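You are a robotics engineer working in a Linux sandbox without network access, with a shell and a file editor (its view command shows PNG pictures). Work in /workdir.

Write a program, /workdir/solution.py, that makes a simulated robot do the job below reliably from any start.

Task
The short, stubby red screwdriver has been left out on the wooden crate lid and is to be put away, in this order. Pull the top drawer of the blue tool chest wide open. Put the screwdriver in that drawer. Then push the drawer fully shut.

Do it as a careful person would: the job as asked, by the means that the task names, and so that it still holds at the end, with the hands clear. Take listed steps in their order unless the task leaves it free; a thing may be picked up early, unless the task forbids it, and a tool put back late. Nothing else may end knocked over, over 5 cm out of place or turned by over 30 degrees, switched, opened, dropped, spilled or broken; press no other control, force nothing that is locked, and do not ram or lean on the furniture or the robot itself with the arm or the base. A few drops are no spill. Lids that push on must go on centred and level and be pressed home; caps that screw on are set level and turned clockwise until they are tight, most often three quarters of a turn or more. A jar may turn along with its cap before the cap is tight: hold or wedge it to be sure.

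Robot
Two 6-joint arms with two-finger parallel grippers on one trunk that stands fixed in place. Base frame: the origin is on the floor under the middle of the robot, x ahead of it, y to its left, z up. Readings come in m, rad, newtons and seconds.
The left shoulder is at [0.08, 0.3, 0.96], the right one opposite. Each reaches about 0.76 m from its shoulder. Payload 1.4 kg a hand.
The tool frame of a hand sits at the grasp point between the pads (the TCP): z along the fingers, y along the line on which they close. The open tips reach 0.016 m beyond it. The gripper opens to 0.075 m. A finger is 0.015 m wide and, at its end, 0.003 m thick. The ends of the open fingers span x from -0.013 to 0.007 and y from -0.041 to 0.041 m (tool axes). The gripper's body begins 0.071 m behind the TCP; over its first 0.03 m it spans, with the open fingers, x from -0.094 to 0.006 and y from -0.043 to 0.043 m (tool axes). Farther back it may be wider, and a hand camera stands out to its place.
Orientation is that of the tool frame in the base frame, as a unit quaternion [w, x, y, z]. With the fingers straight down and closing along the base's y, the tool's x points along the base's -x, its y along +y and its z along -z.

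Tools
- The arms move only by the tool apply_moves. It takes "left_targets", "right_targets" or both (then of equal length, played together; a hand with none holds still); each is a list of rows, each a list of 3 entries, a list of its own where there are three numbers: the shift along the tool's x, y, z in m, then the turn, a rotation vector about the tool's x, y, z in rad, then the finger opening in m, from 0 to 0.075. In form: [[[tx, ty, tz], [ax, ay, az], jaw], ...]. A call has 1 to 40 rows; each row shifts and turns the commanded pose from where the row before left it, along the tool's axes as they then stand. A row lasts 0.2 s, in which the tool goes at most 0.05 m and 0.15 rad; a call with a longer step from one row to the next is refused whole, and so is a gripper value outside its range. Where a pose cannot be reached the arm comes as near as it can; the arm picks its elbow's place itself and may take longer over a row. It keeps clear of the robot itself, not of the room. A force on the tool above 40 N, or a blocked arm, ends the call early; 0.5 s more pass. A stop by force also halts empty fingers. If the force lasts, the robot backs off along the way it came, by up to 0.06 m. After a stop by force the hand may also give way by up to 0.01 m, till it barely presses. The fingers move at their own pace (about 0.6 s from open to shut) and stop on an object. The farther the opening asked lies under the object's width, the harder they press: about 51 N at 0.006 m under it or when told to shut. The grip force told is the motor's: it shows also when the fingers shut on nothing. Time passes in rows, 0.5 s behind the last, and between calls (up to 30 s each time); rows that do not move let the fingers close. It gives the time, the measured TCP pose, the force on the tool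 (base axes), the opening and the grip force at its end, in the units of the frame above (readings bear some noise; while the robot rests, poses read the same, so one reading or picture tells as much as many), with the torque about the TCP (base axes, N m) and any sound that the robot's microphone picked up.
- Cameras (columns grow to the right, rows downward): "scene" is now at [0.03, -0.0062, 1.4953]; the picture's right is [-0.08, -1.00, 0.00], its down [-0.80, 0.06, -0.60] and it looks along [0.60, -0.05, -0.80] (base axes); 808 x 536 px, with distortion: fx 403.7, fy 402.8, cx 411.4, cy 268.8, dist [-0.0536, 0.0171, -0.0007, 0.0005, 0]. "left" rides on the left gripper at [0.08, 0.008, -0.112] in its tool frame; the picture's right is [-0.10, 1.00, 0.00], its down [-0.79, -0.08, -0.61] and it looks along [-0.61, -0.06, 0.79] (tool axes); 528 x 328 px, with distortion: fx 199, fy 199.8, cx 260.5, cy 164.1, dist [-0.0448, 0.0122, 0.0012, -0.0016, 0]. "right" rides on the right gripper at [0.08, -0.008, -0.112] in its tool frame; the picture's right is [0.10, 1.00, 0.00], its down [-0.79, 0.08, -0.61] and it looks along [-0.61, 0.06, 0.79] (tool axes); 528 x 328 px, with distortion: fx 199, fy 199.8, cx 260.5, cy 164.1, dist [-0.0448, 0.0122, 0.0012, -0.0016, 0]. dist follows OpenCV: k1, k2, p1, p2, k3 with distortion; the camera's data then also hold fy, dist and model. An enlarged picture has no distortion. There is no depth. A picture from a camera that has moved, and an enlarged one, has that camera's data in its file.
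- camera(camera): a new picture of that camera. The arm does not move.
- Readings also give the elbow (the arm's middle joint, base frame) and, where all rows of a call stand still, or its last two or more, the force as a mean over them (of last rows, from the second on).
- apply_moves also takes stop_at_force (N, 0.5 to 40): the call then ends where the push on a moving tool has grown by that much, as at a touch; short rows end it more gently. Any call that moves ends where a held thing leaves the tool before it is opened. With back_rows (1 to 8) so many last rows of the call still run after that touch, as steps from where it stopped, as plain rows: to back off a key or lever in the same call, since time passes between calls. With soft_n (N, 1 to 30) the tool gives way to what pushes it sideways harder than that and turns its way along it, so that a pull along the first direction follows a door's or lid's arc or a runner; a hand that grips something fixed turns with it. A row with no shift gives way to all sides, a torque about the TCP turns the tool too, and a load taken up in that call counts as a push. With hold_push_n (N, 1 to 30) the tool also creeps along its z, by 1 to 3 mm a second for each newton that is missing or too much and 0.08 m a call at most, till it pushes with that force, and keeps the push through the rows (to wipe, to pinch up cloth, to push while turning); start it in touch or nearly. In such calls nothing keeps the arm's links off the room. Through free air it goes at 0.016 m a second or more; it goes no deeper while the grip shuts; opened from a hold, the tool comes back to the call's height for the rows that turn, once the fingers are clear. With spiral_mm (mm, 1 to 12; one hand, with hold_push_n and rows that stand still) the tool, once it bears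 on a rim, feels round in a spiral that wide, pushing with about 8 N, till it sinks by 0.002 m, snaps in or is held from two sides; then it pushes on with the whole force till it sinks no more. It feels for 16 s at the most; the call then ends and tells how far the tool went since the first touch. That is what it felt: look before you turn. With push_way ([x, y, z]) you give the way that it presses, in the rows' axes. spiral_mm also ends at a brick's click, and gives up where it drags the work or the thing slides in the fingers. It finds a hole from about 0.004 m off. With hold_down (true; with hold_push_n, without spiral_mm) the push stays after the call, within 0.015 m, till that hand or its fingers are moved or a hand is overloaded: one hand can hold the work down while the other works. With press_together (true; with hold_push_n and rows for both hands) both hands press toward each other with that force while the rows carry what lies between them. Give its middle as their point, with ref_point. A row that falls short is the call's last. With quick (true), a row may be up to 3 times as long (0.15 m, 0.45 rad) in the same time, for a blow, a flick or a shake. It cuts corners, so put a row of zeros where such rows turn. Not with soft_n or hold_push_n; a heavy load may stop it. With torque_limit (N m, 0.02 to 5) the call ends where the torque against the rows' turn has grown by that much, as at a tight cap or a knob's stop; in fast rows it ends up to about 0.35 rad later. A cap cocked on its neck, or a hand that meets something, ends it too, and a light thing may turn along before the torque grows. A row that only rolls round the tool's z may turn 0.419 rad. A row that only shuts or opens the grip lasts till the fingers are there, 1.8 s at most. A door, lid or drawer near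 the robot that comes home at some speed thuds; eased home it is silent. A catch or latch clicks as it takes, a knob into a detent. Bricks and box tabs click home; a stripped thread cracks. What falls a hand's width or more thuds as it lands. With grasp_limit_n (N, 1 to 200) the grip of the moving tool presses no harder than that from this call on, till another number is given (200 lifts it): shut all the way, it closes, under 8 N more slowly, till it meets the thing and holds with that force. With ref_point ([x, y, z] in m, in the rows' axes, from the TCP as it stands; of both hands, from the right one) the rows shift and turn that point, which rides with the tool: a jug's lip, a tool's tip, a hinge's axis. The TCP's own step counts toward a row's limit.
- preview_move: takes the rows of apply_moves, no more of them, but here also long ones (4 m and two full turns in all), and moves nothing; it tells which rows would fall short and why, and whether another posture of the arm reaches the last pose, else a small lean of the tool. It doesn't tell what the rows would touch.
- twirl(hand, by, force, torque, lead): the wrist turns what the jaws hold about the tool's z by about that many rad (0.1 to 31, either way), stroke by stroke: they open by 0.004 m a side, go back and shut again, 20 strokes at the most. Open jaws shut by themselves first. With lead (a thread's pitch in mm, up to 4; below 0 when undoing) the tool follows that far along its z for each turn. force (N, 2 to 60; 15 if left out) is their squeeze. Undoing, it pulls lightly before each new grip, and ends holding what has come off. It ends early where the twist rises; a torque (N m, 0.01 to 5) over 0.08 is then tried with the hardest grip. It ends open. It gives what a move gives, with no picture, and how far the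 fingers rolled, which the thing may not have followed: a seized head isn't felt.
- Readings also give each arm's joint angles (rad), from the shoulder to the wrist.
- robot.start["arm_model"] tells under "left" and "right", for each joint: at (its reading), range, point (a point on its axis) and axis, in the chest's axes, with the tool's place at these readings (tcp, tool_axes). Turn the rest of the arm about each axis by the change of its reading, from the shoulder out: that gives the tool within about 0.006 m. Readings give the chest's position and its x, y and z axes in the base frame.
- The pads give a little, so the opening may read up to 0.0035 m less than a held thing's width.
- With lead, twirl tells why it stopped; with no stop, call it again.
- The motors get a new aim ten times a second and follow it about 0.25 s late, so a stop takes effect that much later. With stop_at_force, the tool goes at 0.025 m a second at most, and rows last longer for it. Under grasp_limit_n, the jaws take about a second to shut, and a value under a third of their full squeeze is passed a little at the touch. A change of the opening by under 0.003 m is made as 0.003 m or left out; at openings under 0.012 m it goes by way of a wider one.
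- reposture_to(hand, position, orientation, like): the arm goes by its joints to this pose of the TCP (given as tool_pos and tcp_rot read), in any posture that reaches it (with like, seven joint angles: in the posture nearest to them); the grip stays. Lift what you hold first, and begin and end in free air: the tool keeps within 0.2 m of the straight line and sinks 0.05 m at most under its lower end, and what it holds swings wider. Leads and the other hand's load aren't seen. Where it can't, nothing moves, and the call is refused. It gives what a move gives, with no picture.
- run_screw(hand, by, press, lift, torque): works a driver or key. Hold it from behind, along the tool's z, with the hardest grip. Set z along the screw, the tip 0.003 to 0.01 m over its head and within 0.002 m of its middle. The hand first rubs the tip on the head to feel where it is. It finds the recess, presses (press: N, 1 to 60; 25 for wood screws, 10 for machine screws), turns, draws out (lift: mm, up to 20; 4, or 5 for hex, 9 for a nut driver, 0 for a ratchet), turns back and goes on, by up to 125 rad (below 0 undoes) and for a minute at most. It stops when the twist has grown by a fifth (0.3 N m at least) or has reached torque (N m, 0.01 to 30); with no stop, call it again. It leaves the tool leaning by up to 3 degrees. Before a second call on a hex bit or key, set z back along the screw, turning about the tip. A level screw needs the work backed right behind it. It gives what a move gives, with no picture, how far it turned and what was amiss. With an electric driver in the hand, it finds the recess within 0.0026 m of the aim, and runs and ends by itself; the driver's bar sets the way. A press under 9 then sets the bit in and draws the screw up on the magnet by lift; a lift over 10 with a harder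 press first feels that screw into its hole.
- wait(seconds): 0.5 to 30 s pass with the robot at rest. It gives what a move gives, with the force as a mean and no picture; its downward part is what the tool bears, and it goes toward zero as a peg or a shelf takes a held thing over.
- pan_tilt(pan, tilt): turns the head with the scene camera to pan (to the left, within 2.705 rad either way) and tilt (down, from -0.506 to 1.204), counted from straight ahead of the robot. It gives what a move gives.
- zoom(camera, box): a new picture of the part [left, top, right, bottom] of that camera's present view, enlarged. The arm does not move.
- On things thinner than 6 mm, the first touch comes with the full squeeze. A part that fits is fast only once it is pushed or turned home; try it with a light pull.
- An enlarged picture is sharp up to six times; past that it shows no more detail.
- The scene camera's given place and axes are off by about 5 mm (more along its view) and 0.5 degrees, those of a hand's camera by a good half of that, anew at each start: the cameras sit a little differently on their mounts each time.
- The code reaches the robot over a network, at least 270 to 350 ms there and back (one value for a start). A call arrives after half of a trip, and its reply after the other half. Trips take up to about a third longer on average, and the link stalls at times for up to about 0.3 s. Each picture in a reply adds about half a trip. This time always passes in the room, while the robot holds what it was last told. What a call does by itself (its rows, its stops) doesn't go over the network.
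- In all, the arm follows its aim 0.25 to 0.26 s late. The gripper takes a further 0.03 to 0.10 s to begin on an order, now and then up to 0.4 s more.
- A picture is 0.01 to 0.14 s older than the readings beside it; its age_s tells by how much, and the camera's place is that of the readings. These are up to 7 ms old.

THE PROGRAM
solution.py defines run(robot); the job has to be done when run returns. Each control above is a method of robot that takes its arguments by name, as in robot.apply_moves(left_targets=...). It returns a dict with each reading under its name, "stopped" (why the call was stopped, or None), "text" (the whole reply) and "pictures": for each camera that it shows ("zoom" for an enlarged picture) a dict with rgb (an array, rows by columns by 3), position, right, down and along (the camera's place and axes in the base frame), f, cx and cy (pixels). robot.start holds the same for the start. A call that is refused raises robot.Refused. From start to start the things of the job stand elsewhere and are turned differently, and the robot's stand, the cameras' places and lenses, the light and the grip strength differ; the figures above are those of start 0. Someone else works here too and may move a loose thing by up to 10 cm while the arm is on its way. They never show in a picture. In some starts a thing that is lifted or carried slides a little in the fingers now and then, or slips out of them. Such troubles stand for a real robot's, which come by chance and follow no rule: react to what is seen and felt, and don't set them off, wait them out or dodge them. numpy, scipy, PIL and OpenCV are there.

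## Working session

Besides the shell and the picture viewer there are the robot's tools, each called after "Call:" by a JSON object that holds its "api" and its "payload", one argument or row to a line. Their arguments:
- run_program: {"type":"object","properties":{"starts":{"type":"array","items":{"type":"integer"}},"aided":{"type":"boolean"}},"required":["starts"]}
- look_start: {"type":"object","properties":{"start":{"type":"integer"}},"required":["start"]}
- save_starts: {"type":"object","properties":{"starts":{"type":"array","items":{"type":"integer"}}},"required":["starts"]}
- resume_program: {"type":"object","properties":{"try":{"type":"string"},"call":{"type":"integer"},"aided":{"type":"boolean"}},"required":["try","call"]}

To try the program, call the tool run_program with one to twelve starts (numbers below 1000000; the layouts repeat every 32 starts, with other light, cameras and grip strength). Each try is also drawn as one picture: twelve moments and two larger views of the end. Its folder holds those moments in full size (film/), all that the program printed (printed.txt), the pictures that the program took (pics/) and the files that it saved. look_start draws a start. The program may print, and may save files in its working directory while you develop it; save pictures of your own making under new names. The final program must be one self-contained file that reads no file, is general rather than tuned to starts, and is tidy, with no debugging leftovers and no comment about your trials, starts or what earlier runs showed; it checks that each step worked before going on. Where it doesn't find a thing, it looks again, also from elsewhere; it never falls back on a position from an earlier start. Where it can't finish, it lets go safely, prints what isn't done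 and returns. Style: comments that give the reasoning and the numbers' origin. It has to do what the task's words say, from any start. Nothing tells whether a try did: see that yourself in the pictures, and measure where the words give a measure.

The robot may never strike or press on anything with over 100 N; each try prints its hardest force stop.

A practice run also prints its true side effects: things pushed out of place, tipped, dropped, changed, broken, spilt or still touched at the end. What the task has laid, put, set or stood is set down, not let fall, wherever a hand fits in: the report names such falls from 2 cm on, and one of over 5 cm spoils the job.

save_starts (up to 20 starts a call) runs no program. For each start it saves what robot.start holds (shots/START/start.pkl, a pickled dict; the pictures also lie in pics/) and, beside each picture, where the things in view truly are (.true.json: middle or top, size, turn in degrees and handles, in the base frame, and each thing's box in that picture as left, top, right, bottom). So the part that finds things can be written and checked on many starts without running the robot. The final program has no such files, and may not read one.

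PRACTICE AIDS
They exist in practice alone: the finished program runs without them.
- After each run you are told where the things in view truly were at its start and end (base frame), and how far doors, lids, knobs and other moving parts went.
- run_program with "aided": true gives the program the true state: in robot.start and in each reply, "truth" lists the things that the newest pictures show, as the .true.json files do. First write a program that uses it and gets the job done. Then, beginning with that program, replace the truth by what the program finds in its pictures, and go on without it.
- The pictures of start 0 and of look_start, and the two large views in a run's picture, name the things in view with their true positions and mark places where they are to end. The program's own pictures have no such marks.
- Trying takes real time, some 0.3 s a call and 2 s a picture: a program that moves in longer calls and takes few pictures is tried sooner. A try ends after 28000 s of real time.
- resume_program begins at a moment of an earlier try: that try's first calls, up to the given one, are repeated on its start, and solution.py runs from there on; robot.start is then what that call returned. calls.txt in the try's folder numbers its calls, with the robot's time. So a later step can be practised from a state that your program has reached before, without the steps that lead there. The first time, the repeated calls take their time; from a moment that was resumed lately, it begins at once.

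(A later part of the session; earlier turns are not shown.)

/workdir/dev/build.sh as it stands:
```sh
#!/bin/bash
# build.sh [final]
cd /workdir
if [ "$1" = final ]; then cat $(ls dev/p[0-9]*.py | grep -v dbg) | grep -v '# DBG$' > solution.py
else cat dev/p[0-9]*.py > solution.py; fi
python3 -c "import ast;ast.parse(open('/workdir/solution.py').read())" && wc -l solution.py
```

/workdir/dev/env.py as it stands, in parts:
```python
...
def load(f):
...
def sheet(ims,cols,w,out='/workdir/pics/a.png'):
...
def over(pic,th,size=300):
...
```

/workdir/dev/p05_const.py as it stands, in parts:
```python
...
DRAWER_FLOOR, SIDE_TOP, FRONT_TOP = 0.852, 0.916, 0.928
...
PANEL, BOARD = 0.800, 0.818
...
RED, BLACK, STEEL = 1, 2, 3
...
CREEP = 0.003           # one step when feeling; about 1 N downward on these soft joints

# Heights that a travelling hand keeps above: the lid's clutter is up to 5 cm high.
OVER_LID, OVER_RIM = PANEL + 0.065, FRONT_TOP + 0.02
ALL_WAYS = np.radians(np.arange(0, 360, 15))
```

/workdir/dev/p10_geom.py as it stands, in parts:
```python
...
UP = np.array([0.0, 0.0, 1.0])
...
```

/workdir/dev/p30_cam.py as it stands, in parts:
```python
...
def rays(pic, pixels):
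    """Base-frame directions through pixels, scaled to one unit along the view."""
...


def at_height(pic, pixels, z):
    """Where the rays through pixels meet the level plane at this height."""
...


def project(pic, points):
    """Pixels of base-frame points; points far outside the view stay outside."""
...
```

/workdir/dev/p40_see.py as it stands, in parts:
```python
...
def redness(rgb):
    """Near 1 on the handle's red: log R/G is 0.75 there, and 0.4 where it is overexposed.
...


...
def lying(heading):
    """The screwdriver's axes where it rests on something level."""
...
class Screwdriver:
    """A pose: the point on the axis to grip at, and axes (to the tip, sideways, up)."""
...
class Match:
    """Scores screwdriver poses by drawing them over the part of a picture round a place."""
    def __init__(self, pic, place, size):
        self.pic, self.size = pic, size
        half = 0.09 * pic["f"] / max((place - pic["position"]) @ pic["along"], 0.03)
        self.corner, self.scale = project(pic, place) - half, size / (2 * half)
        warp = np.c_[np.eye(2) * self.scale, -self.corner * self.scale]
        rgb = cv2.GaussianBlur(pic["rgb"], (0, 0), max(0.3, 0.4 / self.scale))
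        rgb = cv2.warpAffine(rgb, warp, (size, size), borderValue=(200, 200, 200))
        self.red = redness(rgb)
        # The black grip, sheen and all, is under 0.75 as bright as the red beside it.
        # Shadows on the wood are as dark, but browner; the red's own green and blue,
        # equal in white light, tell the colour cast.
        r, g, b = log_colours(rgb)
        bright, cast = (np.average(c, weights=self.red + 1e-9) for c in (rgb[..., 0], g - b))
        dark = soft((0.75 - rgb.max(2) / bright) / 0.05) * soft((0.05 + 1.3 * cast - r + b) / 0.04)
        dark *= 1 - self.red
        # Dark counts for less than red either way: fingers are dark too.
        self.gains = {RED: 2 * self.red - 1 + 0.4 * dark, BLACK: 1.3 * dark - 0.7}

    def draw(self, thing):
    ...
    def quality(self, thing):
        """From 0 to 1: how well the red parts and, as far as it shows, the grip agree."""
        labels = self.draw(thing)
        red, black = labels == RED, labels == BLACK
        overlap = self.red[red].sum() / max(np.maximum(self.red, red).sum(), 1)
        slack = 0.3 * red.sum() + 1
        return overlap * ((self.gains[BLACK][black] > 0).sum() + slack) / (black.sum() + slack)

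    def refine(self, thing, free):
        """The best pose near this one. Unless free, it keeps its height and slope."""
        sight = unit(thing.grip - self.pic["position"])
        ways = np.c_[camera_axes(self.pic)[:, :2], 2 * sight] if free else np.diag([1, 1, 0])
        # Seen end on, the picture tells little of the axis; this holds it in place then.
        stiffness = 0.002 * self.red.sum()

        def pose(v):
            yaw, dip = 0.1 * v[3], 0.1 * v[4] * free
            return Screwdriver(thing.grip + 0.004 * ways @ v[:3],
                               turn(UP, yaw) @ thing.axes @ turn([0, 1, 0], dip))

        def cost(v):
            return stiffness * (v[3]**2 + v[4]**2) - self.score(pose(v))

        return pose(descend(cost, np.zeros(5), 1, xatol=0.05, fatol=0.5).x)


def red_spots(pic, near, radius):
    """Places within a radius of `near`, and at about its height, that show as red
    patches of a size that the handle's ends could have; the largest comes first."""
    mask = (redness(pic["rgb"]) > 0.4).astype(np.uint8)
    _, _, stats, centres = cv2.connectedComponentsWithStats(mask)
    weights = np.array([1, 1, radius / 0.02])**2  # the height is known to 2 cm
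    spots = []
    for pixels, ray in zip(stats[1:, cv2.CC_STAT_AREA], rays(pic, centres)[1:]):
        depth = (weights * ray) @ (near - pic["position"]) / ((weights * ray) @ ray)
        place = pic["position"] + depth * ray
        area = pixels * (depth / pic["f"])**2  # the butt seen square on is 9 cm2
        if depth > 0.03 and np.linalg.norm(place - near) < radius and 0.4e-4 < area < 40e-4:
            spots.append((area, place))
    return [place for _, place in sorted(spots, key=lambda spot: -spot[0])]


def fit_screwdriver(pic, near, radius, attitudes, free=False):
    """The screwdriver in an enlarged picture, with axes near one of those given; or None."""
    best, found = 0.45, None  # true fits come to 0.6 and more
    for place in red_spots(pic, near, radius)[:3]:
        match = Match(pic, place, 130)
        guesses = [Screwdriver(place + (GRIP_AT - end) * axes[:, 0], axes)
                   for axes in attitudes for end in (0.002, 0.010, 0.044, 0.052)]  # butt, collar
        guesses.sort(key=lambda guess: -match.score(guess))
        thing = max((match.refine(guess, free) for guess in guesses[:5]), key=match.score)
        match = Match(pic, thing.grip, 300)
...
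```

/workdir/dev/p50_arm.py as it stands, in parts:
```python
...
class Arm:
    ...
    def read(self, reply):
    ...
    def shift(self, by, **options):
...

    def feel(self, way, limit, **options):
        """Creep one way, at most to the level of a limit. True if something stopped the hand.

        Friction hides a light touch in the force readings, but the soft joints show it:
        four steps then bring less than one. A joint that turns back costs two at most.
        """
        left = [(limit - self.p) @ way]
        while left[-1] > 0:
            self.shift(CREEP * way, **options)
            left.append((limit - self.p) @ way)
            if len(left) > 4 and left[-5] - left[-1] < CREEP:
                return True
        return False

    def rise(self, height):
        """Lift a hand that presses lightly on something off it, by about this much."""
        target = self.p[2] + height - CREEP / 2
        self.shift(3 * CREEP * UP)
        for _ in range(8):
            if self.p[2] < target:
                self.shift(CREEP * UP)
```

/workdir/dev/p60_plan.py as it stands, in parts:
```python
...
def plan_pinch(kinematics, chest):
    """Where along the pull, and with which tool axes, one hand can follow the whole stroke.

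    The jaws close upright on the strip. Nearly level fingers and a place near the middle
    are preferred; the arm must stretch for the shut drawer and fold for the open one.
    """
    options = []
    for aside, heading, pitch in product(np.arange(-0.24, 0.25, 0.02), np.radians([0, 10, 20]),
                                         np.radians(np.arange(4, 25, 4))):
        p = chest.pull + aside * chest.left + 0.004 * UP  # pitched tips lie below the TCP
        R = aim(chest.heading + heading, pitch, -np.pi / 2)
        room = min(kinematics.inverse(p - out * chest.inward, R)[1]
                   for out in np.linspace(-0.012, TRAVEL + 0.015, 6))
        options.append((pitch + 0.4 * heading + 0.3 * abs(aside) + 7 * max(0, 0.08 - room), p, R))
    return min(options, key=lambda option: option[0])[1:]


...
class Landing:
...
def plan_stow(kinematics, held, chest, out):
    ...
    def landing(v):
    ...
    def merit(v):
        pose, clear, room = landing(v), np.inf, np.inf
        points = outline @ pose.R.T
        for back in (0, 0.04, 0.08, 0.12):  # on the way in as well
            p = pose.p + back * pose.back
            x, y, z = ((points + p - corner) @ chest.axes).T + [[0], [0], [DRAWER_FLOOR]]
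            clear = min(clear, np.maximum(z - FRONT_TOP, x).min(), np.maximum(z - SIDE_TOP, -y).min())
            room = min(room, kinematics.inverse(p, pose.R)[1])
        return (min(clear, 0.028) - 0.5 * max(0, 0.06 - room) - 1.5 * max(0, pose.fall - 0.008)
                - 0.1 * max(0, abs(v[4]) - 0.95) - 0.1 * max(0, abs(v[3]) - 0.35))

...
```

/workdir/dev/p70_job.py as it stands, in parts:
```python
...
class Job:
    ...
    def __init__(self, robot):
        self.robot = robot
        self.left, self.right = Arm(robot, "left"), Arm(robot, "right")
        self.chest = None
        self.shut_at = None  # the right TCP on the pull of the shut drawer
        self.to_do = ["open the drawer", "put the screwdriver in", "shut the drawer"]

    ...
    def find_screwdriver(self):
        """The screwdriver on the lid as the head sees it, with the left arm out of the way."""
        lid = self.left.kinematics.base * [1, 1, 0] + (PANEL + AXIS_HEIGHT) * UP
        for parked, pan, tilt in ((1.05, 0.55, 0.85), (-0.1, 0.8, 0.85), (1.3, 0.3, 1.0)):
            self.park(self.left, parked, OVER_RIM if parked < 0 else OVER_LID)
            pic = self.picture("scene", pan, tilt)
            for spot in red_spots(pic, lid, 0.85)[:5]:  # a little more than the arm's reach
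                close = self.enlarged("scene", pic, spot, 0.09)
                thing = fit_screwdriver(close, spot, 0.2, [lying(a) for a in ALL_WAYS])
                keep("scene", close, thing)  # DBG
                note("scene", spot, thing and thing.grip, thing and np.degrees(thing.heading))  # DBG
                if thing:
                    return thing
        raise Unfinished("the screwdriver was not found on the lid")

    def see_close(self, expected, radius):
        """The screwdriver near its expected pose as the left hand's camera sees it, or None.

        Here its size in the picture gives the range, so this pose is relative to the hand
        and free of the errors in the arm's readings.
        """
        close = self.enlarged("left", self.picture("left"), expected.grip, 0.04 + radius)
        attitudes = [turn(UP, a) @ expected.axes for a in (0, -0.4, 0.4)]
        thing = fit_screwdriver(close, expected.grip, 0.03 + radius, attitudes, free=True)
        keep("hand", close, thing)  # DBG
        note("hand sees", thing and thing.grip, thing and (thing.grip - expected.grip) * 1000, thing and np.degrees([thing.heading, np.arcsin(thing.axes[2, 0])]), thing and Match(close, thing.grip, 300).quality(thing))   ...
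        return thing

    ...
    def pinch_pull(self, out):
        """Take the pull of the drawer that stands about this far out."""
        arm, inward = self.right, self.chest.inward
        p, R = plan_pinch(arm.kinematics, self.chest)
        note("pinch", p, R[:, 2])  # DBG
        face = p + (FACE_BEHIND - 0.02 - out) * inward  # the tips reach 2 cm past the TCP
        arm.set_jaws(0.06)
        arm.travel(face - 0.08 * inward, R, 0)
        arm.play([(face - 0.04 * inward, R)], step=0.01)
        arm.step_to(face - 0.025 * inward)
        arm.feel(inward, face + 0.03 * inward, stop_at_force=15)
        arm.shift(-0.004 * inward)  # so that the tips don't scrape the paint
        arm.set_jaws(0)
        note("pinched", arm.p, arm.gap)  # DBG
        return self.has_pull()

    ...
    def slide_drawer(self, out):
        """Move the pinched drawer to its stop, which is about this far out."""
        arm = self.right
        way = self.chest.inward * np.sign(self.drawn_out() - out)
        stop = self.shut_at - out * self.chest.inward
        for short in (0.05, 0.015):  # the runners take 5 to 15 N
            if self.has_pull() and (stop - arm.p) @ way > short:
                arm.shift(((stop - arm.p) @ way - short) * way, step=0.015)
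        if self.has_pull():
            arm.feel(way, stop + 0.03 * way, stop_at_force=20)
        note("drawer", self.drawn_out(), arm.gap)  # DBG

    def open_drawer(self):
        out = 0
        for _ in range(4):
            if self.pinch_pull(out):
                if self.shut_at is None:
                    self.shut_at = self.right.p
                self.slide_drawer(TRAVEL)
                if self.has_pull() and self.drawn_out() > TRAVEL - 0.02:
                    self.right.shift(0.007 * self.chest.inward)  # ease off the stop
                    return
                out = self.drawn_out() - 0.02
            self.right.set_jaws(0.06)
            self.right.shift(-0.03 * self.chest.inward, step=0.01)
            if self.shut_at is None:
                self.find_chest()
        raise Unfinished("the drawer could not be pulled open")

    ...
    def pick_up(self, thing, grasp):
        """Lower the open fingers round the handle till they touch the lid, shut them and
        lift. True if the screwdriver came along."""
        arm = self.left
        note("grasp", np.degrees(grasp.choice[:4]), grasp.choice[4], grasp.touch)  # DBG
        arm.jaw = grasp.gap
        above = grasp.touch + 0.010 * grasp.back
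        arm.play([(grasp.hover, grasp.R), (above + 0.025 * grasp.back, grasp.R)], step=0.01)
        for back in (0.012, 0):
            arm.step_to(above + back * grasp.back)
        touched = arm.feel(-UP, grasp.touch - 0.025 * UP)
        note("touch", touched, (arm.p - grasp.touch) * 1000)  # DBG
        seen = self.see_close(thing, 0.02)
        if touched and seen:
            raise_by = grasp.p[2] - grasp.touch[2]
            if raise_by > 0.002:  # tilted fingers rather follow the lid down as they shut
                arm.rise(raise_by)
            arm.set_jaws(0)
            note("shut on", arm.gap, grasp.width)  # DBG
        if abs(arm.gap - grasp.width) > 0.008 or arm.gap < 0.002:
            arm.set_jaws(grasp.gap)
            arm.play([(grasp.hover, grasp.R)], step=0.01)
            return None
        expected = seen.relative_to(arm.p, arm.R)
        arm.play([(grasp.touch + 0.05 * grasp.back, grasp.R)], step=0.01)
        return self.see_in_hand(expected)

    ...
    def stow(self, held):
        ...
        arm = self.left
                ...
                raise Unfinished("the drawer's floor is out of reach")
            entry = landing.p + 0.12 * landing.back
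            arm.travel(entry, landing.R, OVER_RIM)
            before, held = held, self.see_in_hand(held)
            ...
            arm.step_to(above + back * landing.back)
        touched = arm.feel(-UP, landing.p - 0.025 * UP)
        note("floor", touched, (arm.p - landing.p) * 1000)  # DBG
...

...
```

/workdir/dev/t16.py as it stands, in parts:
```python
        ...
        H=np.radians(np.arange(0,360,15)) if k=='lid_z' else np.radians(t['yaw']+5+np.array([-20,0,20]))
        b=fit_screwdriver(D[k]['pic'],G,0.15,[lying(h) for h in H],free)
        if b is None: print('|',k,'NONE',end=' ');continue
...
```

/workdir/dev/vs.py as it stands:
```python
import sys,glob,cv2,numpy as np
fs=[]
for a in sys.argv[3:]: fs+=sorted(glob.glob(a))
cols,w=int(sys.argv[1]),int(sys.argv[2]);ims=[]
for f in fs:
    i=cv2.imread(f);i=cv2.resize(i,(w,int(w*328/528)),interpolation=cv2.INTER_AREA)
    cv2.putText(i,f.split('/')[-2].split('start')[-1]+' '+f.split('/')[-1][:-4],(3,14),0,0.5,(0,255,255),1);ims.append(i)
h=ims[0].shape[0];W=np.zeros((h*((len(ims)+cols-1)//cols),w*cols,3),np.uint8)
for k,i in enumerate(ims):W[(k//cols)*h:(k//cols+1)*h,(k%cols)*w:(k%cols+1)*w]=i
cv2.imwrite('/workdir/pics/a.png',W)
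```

Call:
{"api": "run_program", "payload": {
  "starts": [0,4,16,23]
}}

```text
start 0: the program ran to its end; ended at 203 s after 119 calls; force stops 0; side effects: none; picture: runs/011_start0/film.png
truly, at the start (base frame, m): top tool chest drawer middle [0.961, -0.36, 0.872], slid to 0.0 (shut 0.0, open 0.375); stubby screwdriver middle [0.67, 0.364, 0.816], turned -82.0 degrees; adjustable spanner middle [0.64, 0.639, 0.808], turned -65.0 degrees; steel parts dish middle [0.78, 0.509, 0.821], turned -90.0 degrees
truly, at the end (base frame, m): top tool chest drawer middle [0.961, -0.36, 0.872], slid to 0.0001 (shut 0.0, open 0.375); stubby screwdriver middle [0.98, -0.131, 0.869], turned -121.0 degrees; adjustable spanner middle [0.64, 0.639, 0.808], turned -65.0 degrees; steel parts dish middle [0.78, 0.509, 0.821], turned -90.0 degrees
truly, parts that move: top tool chest drawer slides from 0 (shut) to 375 (open) mm: 0 at the start, 0 to 375 on the way, 0.1 at the end; second tool chest drawer slides from 0 (shut) to 375 (open) mm: 0 at the start, 0 to 0 on the way, 0 at the end; third tool chest drawer slides from 0 (shut) to 375 (open) mm: 0 at the start, 0 to 0 on the way, 0 at the end; fourth tool chest drawer slides from 0 (shut) to 375 (open) mm: 0 at the start, 0 to 0 on the way, 0 at the end; bronze bush slides from 0 (shut) to 12 (open) mm: 0 at the start, 0 to 0 on the way, 0 at the end; press button slides from 0 (shut) to 6 (open) mm: -0 at the start, -0 to -0 on the way, -0 at the end; press ram slides from 0 (shut) to 60 (open) mm: -0 at the start, -0 to -0 on the way, -0 at the end
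The screwdriver is in the top drawer, and the drawer is shut.

start 4: the program ran to its end; ended at 216 s after 120 calls; force stops 2, the hardest at 40 N; side effects: none; picture: runs/011_start4/film.png
truly, at the start (base frame, m): top tool chest drawer middle [0.961, -0.36, 0.872], slid to 0.0 (shut 0.0, open 0.375); stubby screwdriver middle [0.699, 0.373, 0.816], turned -106.0 degrees; adjustable spanner middle [0.64, 0.65, 0.808], turned -65.0 degrees; steel parts dish middle [0.78, 0.52, 0.821], turned -90.0 degrees
truly, at the end (base frame, m): top tool chest drawer middle [0.961, -0.36, 0.872], slid to 0.0006 (shut 0.0, open 0.375); stubby screwdriver middle [0.952, -0.123, 0.861], turned 106.0 degrees; top tool chest drawer inside top [1.05, -0.36, 0.852], turned -90.0 degrees; adjustable spanner middle [0.64, 0.65, 0.808], turned -65.0 degrees; steel parts dish middle [0.78, 0.52, 0.821], turned -90.0 degrees
truly, parts that move: top tool chest drawer slides from 0 (shut) to 375 (open) mm: 0 at the start, 0 to 375 on the way, 0.6 at the end; second tool chest drawer slides from 0 (shut) to 375 (open) mm: 0 at the start, 0 to 0 on the way, 0 at the end; third tool chest drawer slides from 0 (shut) to 375 (open) mm: 0 at the start, 0 to 0 on the way, 0 at the end; fourth tool chest drawer slides from 0 (shut) to 375 (open) mm: 0 at the start, 0 to 0 on the way, 0 at the end; bronze bush slides from 0 (shut) to 12 (open) mm: 0 at the start, 0 to 0 on the way, 0 at the end; press button slides from 0 (shut) to 6 (open) mm: -0 at the start, -0 to -0 on the way, -0 at the end; press ram slides from 0 (shut) to 60 (open) mm: -0 at the start, -0 to -0 on the way, -0 at the end; pressure knob turns from 0 (shut) to 270 (open) degrees: 0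 at the start, 0 to 0 on the way, 0 at the end
The screwdriver is in the top drawer, and the drawer is shut.

start 16: the program ran to its end; ended at 166 s after 96 calls; force stops 0; side effects: none; picture: runs/011_start16/film.png
truly, at the start (base frame, m): top tool chest drawer middle [0.961, -0.36, 0.872], slid to 0.0 (shut 0.0, open 0.375); stubby screwdriver middle [0.747, 0.319, 0.816], turned -162.0 degrees; adjustable spanner middle [0.685, 0.61, 0.808], turned -65.0 degrees
truly, at the end (base frame, m): top tool chest drawer middle [0.961, -0.36, 0.872], slid to 0.0002 (shut 0.0, open 0.375); stubby screwdriver middle [0.962, -0.111, 0.866], turned 105.0 degrees; top tool chest drawer inside top [1.051, -0.36, 0.852], turned -90.0 degrees; adjustable spanner middle [0.685, 0.61, 0.808], turned -65.0 degrees
truly, parts that move: top tool chest drawer slides from 0 (shut) to 375 (open) mm: 0 at the start, 0 to 375 on the way, 0.2 at the end; second tool chest drawer slides from 0 (shut) to 375 (open) mm: 0 at the start, 0 to 0 on the way, 0 at the end; third tool chest drawer slides from 0 (shut) to 375 (open) mm: 0 at the start, 0 to 0 on the way, 0 at the end; fourth tool chest drawer slides from 0 (shut) to 375 (open) mm: 0 at the start, 0 to 0 on the way, 0 at the end; bronze bush slides from 0 (shut) to 12 (open) mm: 0 at the start, 0 to 0 on the way, 0 at the end; press button slides from 0 (shut) to 6 (open) mm: -0 at the start, -0 to -0 on the way, -0 at the end; press ram slides from 0 (shut) to 60 (open) mm: -0 at the start, -0 to -0 on the way, -0 at the end; pressure knob turns from 0 (shut) to 270 (open) degrees: 0 at the start, 0 to 0 on the way, 0 at the end
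The screwdriver is in the top drawer, and the drawer is shut.

start 23: the program ran to its end; ended at 186 s after 113 calls; force stops 0; side effects: none; picture: runs/011_start23/film.png
truly, at the start (base frame, m): top tool chest drawer middle [0.861, -0.26, 0.872], slid to 0.0 (shut 0.0, open 0.375); stubby screwdriver middle [0.657, 0.382, 0.816], turned -168.0 degrees; bronze bush middle [0.75, 0.4, 0.832], slid to 0.0 (shut 0.0, open 0.012); rod gland middle [0.75, 0.4, 0.815], turned -90.0 degrees; nut driver middle [0.785, -0.262, 0.975], turned -91.0 degrees; steel parts dish middle [0.733, 0.58, 0.821], turned -90.0 degrees; adjustable spanner middle [0.593, 0.71, 0.808], turned -65.0 degrees
truly, at the end (base frame, m): top tool chest drawer middle [0.86, -0.26, 0.872], slid to 0.0008 (shut 0.0, open 0.375); stubby screwdriver middle [0.966, -0.18, 0.869], turned 49.0 degrees; nut driver middle [0.785, -0.262, 0.975], turned -91.0 degrees; bronze bush middle [0.75, 0.4, 0.832], slid to 0.0 (shut 0.0, open 0.012); steel parts dish middle [0.733, 0.58, 0.821], turned -90.0 degrees; rod gland middle [0.75, 0.4, 0.815], turned -90.0 degrees
truly, parts that move: top tool chest drawer slides from 0 (shut) to 375 (open) mm: 0 at the start, 0 to 375 on the way, 0.8 at the end; bronze bush slides from 0 (shut) to 12 (open) mm: 0 at the start, 0 to 0 on the way, 0 at the end; second tool chest drawer slides from 0 (shut) to 375 (open) mm: 0 at the start, 0 to 0 on the way, 0 at the end; third tool chest drawer slides from 0 (shut) to 375 (open) mm: 0 at the start, 0 to 0 on the way, 0 at the end; fourth tool chest drawer slides from 0 (shut) to 375 (open) mm: 0 at the start, 0 to 0 on the way, 0 at the end; press button slides from 0 (shut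) to 6 (open) mm: -0 at the start, -0 to -0 on the way, -0 at the end; press ram slides from 0 (shut) to 60 (open) mm: -0 at the start, -0 to -0 on the way, -0 at the end; pressure knob turns from 0 (shut) to 270 (open) degrees: 0 at the start, 0 to 0 on the way, 0 at the end
The screwdriver is in the top drawer, and the drawer is shut.
```

```bash
cd /workdir; cat > dev/lg.sh <<'E'
#!/bin/bash
# notes and unusual stops only
for d in "$@"; do echo "== $d"; grep -v -E '^ +[lr] t.*gap [0-9.]+ *$' $d/log.txt | grep -v -E 'rough chest|as much as was asked' | sed 's/  */ /g' | cut -c1-${W:-230}; done
E
chmod +x dev/lg.sh; dev/lg.sh runs/011_start{0,4,16,23}; python3 dev/vs.py 6 300 'runs/011_start0/v*.png' 'runs/011_start4/v*.png' 'runs/011_start16/v*.png' 'runs/011_start23/v*.png'
```

```text
== runs/011_start0
chest [ 0.8027 -0.3538 0.9195] -0.0041
pinch [ 0.8029 -0.2938 0.916 ] [ 0.9781 -0.004 -0.2079]
pinched [ 0.8156 -0.2902 0.911 ] 0.0273
drawer 0.3785 0.0283
scene [0.6705 0.38 0.8168] [0.6731 0.4033 0.8148] -82.6444
grasp [ 0. 0. 5. 25.] 0 [0.6692 0.4054 0.8275]
hand sees [0.6691 0.3916 0.8217] [ -3.9539 -11.7783 6.9334] [-82.3685 -8.9242] 0.8299
grasp [ 0. 0. 0. 25.] 0 [0.6655 0.3931 0.8339]
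touch True [-3.4147 -0.5861 -0.3074]
hand sees [0.6665 0.3941 0.8199] [-2.6341 2.5286 -1.7588] [-81.9151 -7.8862] 0.8424
shut on 0.0347 0.0330
 l t94 p [0.6413 0.3873 0.8662] lag [ 3.3 3. 13. ] F [-0.5 0.5 0.3] gap 0.0000 stopped in row 7 (left hand): the held thing left the tool; the commanded pose is now the measured one 
scene [0.6481 0.3827 0.8168] [0.6493 0.4061 0.8147] -82.3945
grasp [ 0. 0. 5. 20.] 0 [0.6465 0.4084 0.8251]
hand sees [0.6461 0.3945 0.8201] [ -3.1904 -11.6005 5.3259] [-81.9097 -8.9846] 0.8312
grasp [ 0. 0. 0. 20.] 0 [0.6435 0.3961 0.8299]
touch True [-2.4665 -0.0482 0.186 ]
hand sees [0.6434 0.3956 0.8185] [-2.743 1.0562 -1.6012] [-81.5494 -8.3245] 0.8493
shut on 0.0353 0.0330
hand sees [0.6257 0.3922 0.8658] [-3.0073 -1.1499 1.7558] [-76.1984 -8.5549] 0.8395
held [-0.0026 -0. 0.006 ] [-0.9841 0. 0.1775]
stow 0.0082 [ 0.6116 -0.1096 0.8818] [ 0.6222 -0.3892 -0.6793] fall 0.0095
hand sees [ 0.5582 -0.0765 0.9692] [-2.6909 3.6549 -1.1423] [-107.5838 0.4336] 0.8062
held [-0.0003 -0. 0.0039] [-0.9824 0. 0.1866]
floor True [ 3.166 -3.5486 12.3056]
in drawer [ 0.6137 -0.1234 0.8684]
drawer 0.0008 0.0262
shut check True [ 0.0677 -0.0095 -0.0542]
== runs/011_start4
chest [ 0.8058 -0.3544 0.926 ] 0.0103
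pinch [ 0.8062 -0.3944 0.916 ] [ 0.9781 0.01 -0.2079]
pinched [ 0.8185 -0.3955 0.9077] 0.0283
drawer 0.3818 0.0280
scene [0.7122 0.3959 0.8169] [0.7207 0.4159 0.815 ] -106.6549
grasp [ 0. 0. 0. 35.] 0 [0.7154 0.4196 0.8315]
hand sees [0.8095 0.3549 0.8073] [ 88.7709 -60.9692 -7.7064] [-139.7543 -8.7245] 0.7112
scene [0.7982 0.3671 0.817 ] [0.8169 0.38 0.8153] -141.2020
grasp [180. 0. 50. -30.] 0.0500 [0.7705 0.3479 0.8295]
hand sees [0.8075 0.3642 0.8132] [ -9.4094 -15.8277 -2.0959] [-140.0837 -6.7334] 0.7052
grasp [180. 0. 50. -25.] 0.0500 [0.7622 0.3306 0.8251]
touch True [-2.7049 0.2283 4.267 ]
hand sees [0.8064 0.363 0.8145] [-1.0839 -1.2011 1.2131] [-140.7264 -6.4202] 0.4851
shut on 0.0050 0.0056
hand sees None None None None
held [-0.0298 -0. 0.0501] [ 0.7084 0. -0.7058]
stow 0.0150 [ 0.5551 -0.1018 0.8961] [ 0.4098 -0.4776 -0.7771] fall 0.0031
hand sees None None None None
held [-0.0298 -0. 0.0501] [ 0.7084 0. -0.7058]
floor True [ 12.8654 -3.1469 -18.9446]
in drawer [ 0.592 -0.1182 0.8683]
 r t200 p [ 0.8185 -0.3943 0.9075] lag [ 3.2 0.5 -0.5] F [-11.2 0.7 0.8] gap 0.0269 stopped in row 1 (right hand): the force on the tool passed its limit at 40 N (the readings are from after the stop); the commanded pose is now th
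 r t201 p [ 0.819 -0.3939 0.907 ] lag [ 2.5 -0.4 0.5] F [-21.2 2.2 0.2] gap 0.0266 stopped in row 1 (right hand): the force on the tool passed its limit at 40 N (the readings are from after the stop); the commanded pose is now the
drawer -0.0005 0.0266
shut check True [-0.0102 -0.0018 -0.4093]
== runs/011_start16
chest [ 0.8086 -0.3644 0.9208] -0.0022
pinch [ 0.8086 -0.3644 0.916 ] [ 0.9781 -0.0022 -0.2079]
pinched [ 0.8027 -0.3638 0.9259] 0.0282
drawer 0.3783 0.0276
scene [0.7685 0.329 0.8169] [0.7913 0.3352 0.8153] -163.6687
grasp [180. 15. 50. -25.] 0.0250 [0.7598 0.3281 0.8284]
hand sees [0.7785 0.3305 0.836 ] [-12.7913 -4.7199 20.6745] [-163.3143 -11.1998] 0.7894
grasp [180. 0. 45. -10.] 0.0500 [0.7249 0.3165 0.841 ]
hand sees [0.7816 0.3284 0.8349] [ 3.1005 -2.0763 -1.0852] [-162.9613 -9.1709] 0.8045
grasp [180. 0. 45. -15.] 0.0500 [0.7276 0.3145 0.8425]
touch True [-3.5908 1.9507 -6.2163]
hand sees [0.7823 0.3334 0.833 ] [ 0.6255 4.9866 -1.8973] [-162.6425 -10.4473] 0.7233
shut on 0.0050 0.0056
hand sees None None None None
held [-0.0443 -0. 0.0412] [ 0.8208 0. -0.5712]
stow 0.0094 [ 0.5793 -0.0993 0.8877] [ 0.5578 -0.3811 -0.7373] fall 0.0031
hand sees None None None None
held [-0.0443 -0. 0.0412] [ 0.8208 0. -0.5712]
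floor True [ 6.4304 -5.9686 19.1245]
in drawer [ 0.6052 -0.1151 0.8683]
drawer -0.0005 0.0273
shut check True [-1.399 0.0833 0.9322]
== runs/011_start23
chest [ 0.701 -0.258 0.9115] -0.0112
pinch [ 0.7028 -0.098 0.916 ] [ 0.9975 -0.0112 -0.0698]
pinched [ 0.708 -0.0948 0.9226] 0.0243
drawer 0.3795 0.0240
scene [0.6577 0.3825 0.8168] [0.6819 0.3881 0.8151] -169.0735
grasp [180. 0. 35. 0.] 0 [0.6763 0.3871 0.8157]
hand sees [0.682 0.3857 0.8213] [ 0.1807 -2.3985 6.2066] [-167.1262 -7.088 ] 0.7972
grasp [180. 0. 35. 0.] 0 [0.6765 0.3845 0.8219]
touch True [-6.0364 -1.6901 1.4818]
hand sees None None None None
scene [0.6576 0.3823 0.8168] [0.682 0.3881 0.8151] -168.9334
grasp [180. 0. 35. 0.] 0 [0.6764 0.387 0.8157]
hand sees [0.6816 0.3853 0.8219] [-0.3369 -2.787 6.8258] [-167.2261 -7.5202] 0.7953
grasp [180. 0. 35. 0.] 0 [0.6761 0.3841 0.8225]
touch True [-2.2171 -1.0798 0.5627]
hand sees [0.6816 0.3825 0.8219] [-0.0372 -2.8364 -0.0421] [-167.1007 -7.9692] 0.7757
shut on 0.0351 0.0330
hand sees [0.6264 0.3726 0.8761] [-36.8601 -7.3464 33.7003] [-175.0521 -52.0213] 0.4874
held [ 0.0132 -0. -0.0389] [0.9452 0. 0.3265]
stow -0.0125 [ 0.5525 -0.1903 0.8821] [ 0.1758 -0.7983 -0.576 ] fall 0.0350
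hand sees None None None None
held [ 0.0132 -0. -0.0389] [0.9452 0. 0.3265]
floor True [ 1.8281 -2.4496 7.1818]
in drawer [ 0.5672 -0.2099 0.8686]
drawer -0.0005 0.0235
shut check True [-1.2025 -0.1145 0.4614]
```

View /workdir/pics/a.png

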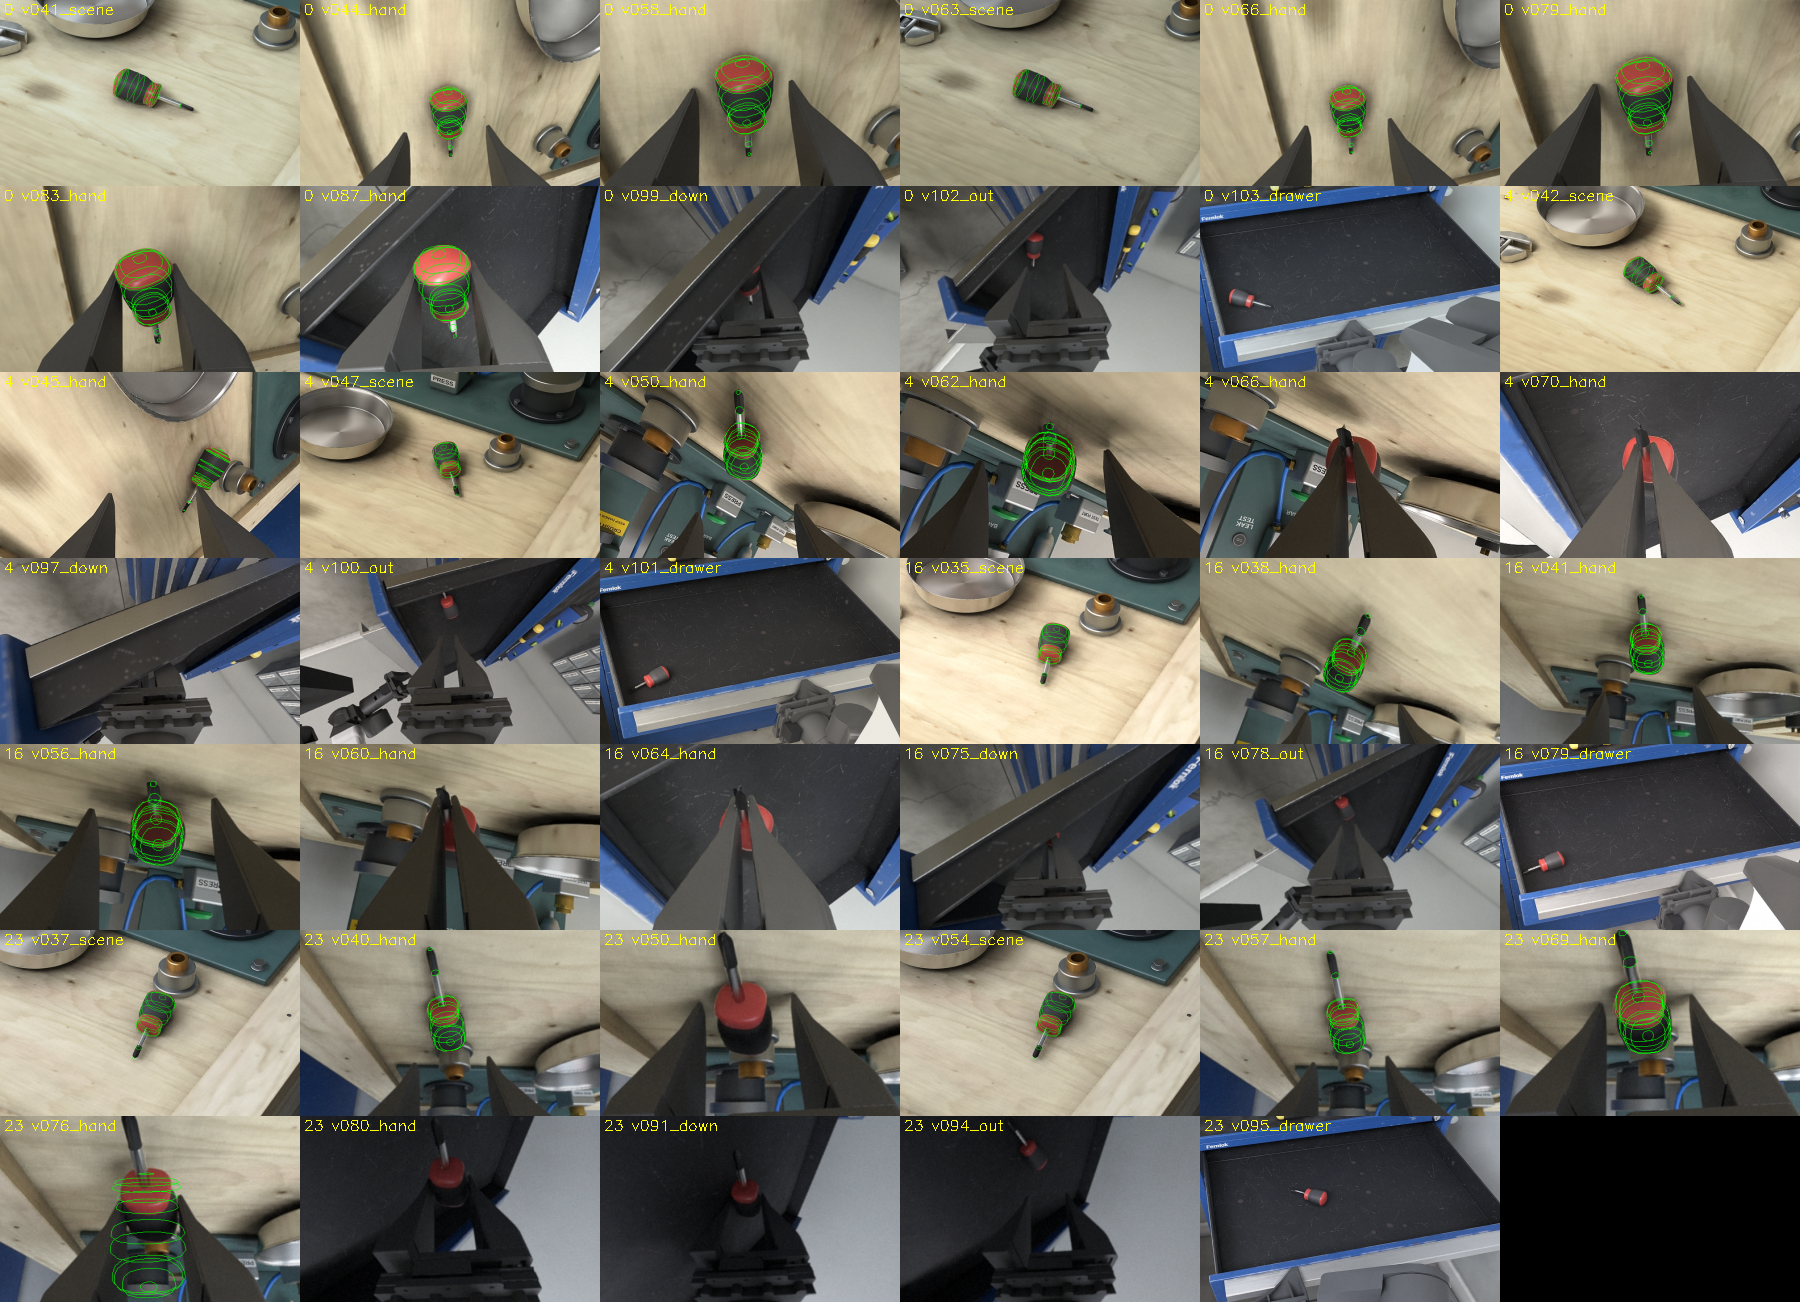

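```bash
cd /workdir; cat > dev/t23.py <<'E'
exec(open('/workdir/dev/env.py').read())
ims=[]
for f,g,hd in (('runs/011_start23/v050_hand.pkl',[0.682,0.3857,0.8213],-167),('runs/011_start23/v076_hand.pkl',[0.6633,0.380,0.8424],-167)):
    pic=pickle.load(open(f,'rb'));near=np.array(g);ax=lying(np.radians(hd))
    print(pic['f'],pic['position'],red_spots(pic,near,0.05),red_spots(pic,near,0.1))
    th=Screwdriver(near,ax);m=Match(pic,near,300);ims.append(over(pic,th)[0])
    th=m.refine(m.refine(th,True),True);print(th.grip,m.quality(th));ims+=[over(pic,th)[0],(m.red*255).astype(np.uint8),np.clip((m.gains[BLACK]+.7)/1.3*255,0,255).astype(np.uint8)]
sheet(ims,4,300)
E
python3 dev/t23.py; grep -A8 'touch True \[-2.2' runs/011_start23/log.txt | sed 's/  */ /g' | cut -c1-150
```

```text
399.1 [0.5422 0.3623 0.8686] [array([0.6672, 0.3787, 0.8154])] [array([0.6587, 0.3776, 0.819 ])]
[0.6805 0.3827 0.8223] 0.782156277913211
387.1 [0.5309 0.3599 0.9002] [array([0.6474, 0.3763, 0.8375])] [array([0.6414, 0.3755, 0.8407])]
[0.6633 0.3809 0.843 ] 0.7809574395141117
touch True [-2.2171 -1.0798 0.5627]
hand sees [0.6816 0.3825 0.8219] [-0.0372 -2.8364 -0.0421] [-167.1007 -7.9692] 0.7757
 l t112 p [0.6735 0.3834 0.8232] lag [-0.4 -0.8 -3.9] F [-16.4 -1.1 0.2] gap 0.0559 
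 l t112 p [0.6735 0.3833 0.8249] lag [-0.4 -0.7 -2.6] F [-8.5 -1. 0.9] gap 0.0559 
 l t114 p [0.6754 0.383 0.8295] lag [-2.3 -0.4 -4.2] F [-4. -0.9 -0.8] gap 0.0559 
 l t115 p [0.6758 0.3828 0.83 ] lag [-2.7 -0.2 -4.7] F [4.9 0. 1.7] gap 0.0351 
shut on 0.0351 0.0330
 l t117 p [0.6578 0.3803 0.8508] lag [ 3.7 0.5 19.4] F [10.2 1. -1.8] gap 0.0351 
hand sees [0.6264 0.3726 0.8761] [-36.8601 -7.3464 33.7003] [-175.0521 -52.0213] 0.4874
```

```bash
cd /workdir; python3 - <<'E'
s=open('dev/p40_see.py').read()
old=s[s.index('def red_spots('):]
s=s.replace(old,'''def red_spots(pic, near, radius):
    """Places at the height of `near`, and within a radius of it, that show as red
    patches of a size that the handle's ends could have; the largest comes first."""
    mask = (redness(pic["rgb"]) > 0.5).astype(np.uint8)
    _, _, stats, centres = cv2.connectedComponentsWithStats(mask)
    spots = []
    for pixels, place in zip(stats[1:, cv2.CC_STAT_AREA], at_height(pic, centres, near[2])[1:]):
        depth = (place - pic["position"]) @ pic["along"]
        area = pixels * (depth / pic["f"])**2  # the butt seen square on is 9 cm2
        if depth > 0 and np.linalg.norm(place - near) < radius and 0.4e-4 < area < 40e-4:
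            spots.append((area, place))
    return [place for _, place in sorted(spots, key=lambda spot: -spot[0])]


def fit_screwdriver(pic, place, attitudes, free=False):
    """The screwdriver near a place in an enlarged picture, with axes near one of those
    given; None if nothing fits. True fits have a quality of 0.55 to 0.85."""
    match = Match(pic, place, 130)
    guesses = [match.centred(Screwdriver(place, axes), free) for axes in attitudes]
    guesses.sort(key=match.score, reverse=True)
    thing = max((match.refine(guess, free) for guess in guesses[:4]), key=match.score)
    match = Match(pic, thing.grip, 300)
    thing = match.refine(match.refine(thing, free), free)
    return thing if match.quality(thing) > 0.45 else None
''')
s=s.replace('''    def refine(self, thing, free):
        """The best pose near this one. Unless free, it keeps its height and slope."""
''','''    def centred(self, thing, free):
        """The pose shifted so that its red parts lie on the red within some 3 cm of them."""
        grid = np.moveaxis(np.mgrid[:self.size, :self.size][::-1], 0, -1)
        for _ in range(2):
            drawn = self.draw(thing) == RED
            if not drawn.any():
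                break
            middle = grid[drawn].mean(0)
            weights = self.red * np.exp(-((grid - middle)**2).sum(-1) / (0.3 * self.size)**2)
            seen = np.tensordot(weights, grid, 2) / (weights.sum() + 1e-9)
            pixel = project(self.pic, thing.grip) + (seen - middle) / self.scale
            depth = (thing.grip - self.pic["position"]) @ self.pic["along"]
            grip = (self.pic["position"] + depth * rays(self.pic, pixel) if free
                    else at_height(self.pic, pixel, thing.grip[2]))
            thing = Screwdriver(grip[0], thing.axes)
        return thing

    def refine(self, thing, free):
        """The best pose near this one. Unless free, it keeps its height and slope."""
''')
s=s.replace('''        self.gains = {RED: 2 * self.red - 1 + 0.4 * dark, BLACK: 1.3 * dark - 0.7}
''','''        shown = cv2.warpAffine(np.ones(pic["rgb"].shape[:2]), warp, (size, size))
        self.gains = {RED: shown * (2 * self.red - 1 + 0.4 * dark), BLACK: shown * (1.3 * dark - 0.7)}
''')
s=s.replace("((self.gains[BLACK][black] > 0).sum() + slack)","((self.gains[BLACK][black] >= 0).sum() + slack)")
open('dev/p40_see.py','w').write(s)

s=open('dev/p50_arm.py').read()
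old=s[s.index('    def feel('):s.index('    def rise(')]
s=s.replace(old,'''    def feel(self, way, limit, steps, **options):
        """Creep one way, at most to the level of a limit. True if something stopped the hand.

        Friction hides a light touch in the force readings, but the soft joints show it:
        so many steps then bring less than one.
        """
        left = [(limit - self.p) @ way]
        while left[-1] > 0:
            self.shift(CREEP * way, **options)
            left.append((limit - self.p) @ way)
            if len(left) > steps and left[-steps - 1] - left[-1] < CREEP:
                return True
        return False

    def feel_down(self, expected):
        """Downward a step adds only 1 N, and a joint that turns back can cost two."""
        return self.feel(-UP, expected - 0.025 * UP, 4)

    def feel_along(self, way, expected):
        """Along the arm a step adds 6 N or more, so the touch has to end sooner."""
        return self.feel(way, expected + 0.03 * way, 2, stop_at_force=14)

''')
open('dev/p50_arm.py','w').write(s)

s=open('dev/p60_plan.py').read()
s=s.replace("for back in (0, 0.04, 0.08, 0.12):","for back in np.linspace(0, ENTRY, 4):")
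s=s.replace("+ 0.3 * abs(aside) + 7 *","+ 0.6 * abs(aside + 0.05) + 7 *")
open('dev/p60_plan.py','w').write(s)

s=open('dev/p05_const.py').read()
s=s.replace('''# Heights that a travelling hand keeps above: the lid's clutter is up to 5 cm high.
OVER_LID, OVER_RIM = PANEL + 0.065, FRONT_TOP + 0.02
''','''ENTRY = 0.15            # the straight way into the drawer
# Heights that a travelling hand keeps above. The clutter on the lid is up to 45 mm high,
# and an outstretched hand can hang 40 mm below its command.
OVER_LID, OVER_RIM = PANEL + 0.085, FRONT_TOP + 0.045
''').replace("\n\nENTRY","\nENTRY")
open('dev/p05_const.py','w').write(s)

s=open('dev/p70_job.py').read()
s=s.replace("fit_screwdriver(close, spot, 0.2, [lying(a) for a in ALL_WAYS])","fit_screwdriver(close, spot, [lying(a) for a in ALL_WAYS])")
s=s.replace('''        thing = fit_screwdriver(close, expected.grip, 0.03 + radius, attitudes, free=True)
''','''        thing = fit_screwdriver(close, expected.grip, attitudes, free=True)
''')
s=s.replace('''# DBG
        return thing

    # ---- the drawer''','''# DBG
        return thing if thing and np.linalg.norm(thing.grip - expected.grip) < radius else None

    # ---- the drawer''')
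s=s.replace("expected.grip, 0.04 + radius)","expected.grip, 0.05 + radius)")
s=s.replace("arm.feel(inward, face + 0.03 * inward, stop_at_force=15)","arm.feel_along(inward, face)")
s=s.replace("arm.feel(way, stop + 0.03 * way, stop_at_force=20)","arm.feel_along(way, stop)")
s=s.replace("arm.feel(-UP, grasp.touch - 0.025 * UP)","arm.feel_down(grasp.touch)")
s=s.replace("arm.feel(-UP, landing.p - 0.025 * UP)","arm.feel_down(landing.p)")
s=s.replace("self.right.shift(0.007 * self.chest.inward)","self.right.shift(0.004 * self.chest.inward)")
s=s.replace("            entry = landing.p + 0.12 * landing.back\n","            landing.p += self.sag * UP\n            entry = landing.p + ENTRY * landing.back\n")
s=s.replace('''        seen = self.see_close(thing, 0.02)
        if touched and seen:
''','''        self.sag = np.clip(grasp.surface + arm.p[2] - grasp.touch[2] - PANEL, 0, 0.02)
        seen = self.see_close(thing, 0.02)
        if touched and seen:
''')
s=s.replace('''        self.to_do = [''','''        self.sag = 0.0  # how far the outstretched left hand truly hangs below its readings
        self.to_do = [''')
open('dev/p70_job.py','w').write(s)
E
sed -i 's/G,0.15,\[lying/G+[0.012,-0.012,0],[lying/' dev/t16.py
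python3 dev/t16.py | cut -c1-125; cat > dev/t24.py <<'E'
exec(open('/workdir/dev/env.py').read())
for f,g,hd in (('runs/011_start23/v050_hand.pkl',[0.682,0.3857,0.8213],-167),('runs/011_start23/v076_hand.pkl',[0.6633,0.380,0.8424],-167),('runs/010_start1/v046_hand.pkl',[0.7013,0.3879,0.8199],11)):
    pic=pickle.load(open(f,'rb'));th=fit_screwdriver(pic,np.array(g),[lying(np.radians(hd)+a) for a in (0,-.4,.4)],True);print(th and (th.grip,np.degrees(th.heading),Match(pic,th.grip,300).quality(th)))
E
python3 dev/t24.py; dev/build.sh
```

```text
1 | lid_z [-9. -2. -0.] yaw -0 dip -7 q 0.78 0.4s | near_z [-2.  2.  5.] yaw -2 dip -7 q 0.85 0.3s | near_z [8. 4. 0.] yaw -0
2 | lid_z [ 2. 10.  0.] yaw -0 dip -7 q 0.77 0.3s | near_z [-1.  6.  1.] yaw 3 dip -5 q 0.83 0.2s | near_z [-0.  5.  0.] yaw 
3 | lid_z [-1. -2. -0.] yaw -0 dip -7 q 0.53 0.3s | near_z [1. 9. 7.] yaw -2 dip -7 q 0.72 0.3s | near_z [16. -3.  0.] yaw -2
4 | lid_z [14. 17.  0.] yaw -1 dip -7 q 0.75 0.3s | near_z [ 4. -2. -6.] yaw -0 dip -8 q 0.79 0.3s | near_z [2. 0. 0.] yaw 0 
5 | lid_z [ 1.  0. -0.] yaw -1 dip -7 q 0.77 0.3s | near_z [ 2.  1. -6.] yaw -3 dip -5 q 0.78 0.3s | near_z [-4. -2.  0.] yaw
9 | lid_z [19. -2.  0.] yaw -1 dip -7 q 0.70 0.3s | near_z [  1.   2. -10.] yaw -2 dip -3 q 0.80 0.3s | near_z [-0. -3.  0.] 
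16 | lid_z [18.  8.  0.] yaw -1 dip -7 q 0.72 0.3s | near_z [ 6.  3. 19.] yaw -1 dip -10 q 0.81 0.2s | near_z NONE 
18 | lid_z [-13.  -3.   0.] yaw -2 dip -7 q 0.79 0.2s | near_z [6. 2. 4.] yaw -3 dip -7 q 0.79 0.2s | near_z [6. 1. 0.] yaw -
23 | lid_z [-1. -0.  0.] yaw -0 dip -7 q 0.71 0.3s | near_z [-3. -1.  8.] yaw 4 dip -7 q 0.79 0.3s | near_z [8. 5. 0.] yaw 5 
24 | lid_z [-12.  -4.   0.] yaw -1 dip -7 q 0.69 0.3s | near_z [ -2.   1. -14.] yaw -2 dip -3 q 0.76 0.2s | near_z [-3. -7.  
(array([0.6805, 0.3826, 0.8225]), np.float64(-167.2240625010237), np.float64(0.7685561375091522))
(array([0.6624, 0.3807, 0.844 ]), np.float64(-166.45933887704123), np.float64(0.7836446866618896))
(array([0.6996, 0.3932, 0.819 ]), np.float64(15.005113441224504), np.float64(0.9134448766708374))
1011 solution.py
```

```bash
cd /workdir; sed -i 's/return thing if match.quality(thing) > 0.45 else None/return thing if match.quality(thing) > 0.4 else None/; s/True fits have a quality of 0.55 to 0.85/True fits have a quality of 0.5 to 0.9/' dev/p40_see.py; dev/build.sh
```

```text
1011 solution.py
```

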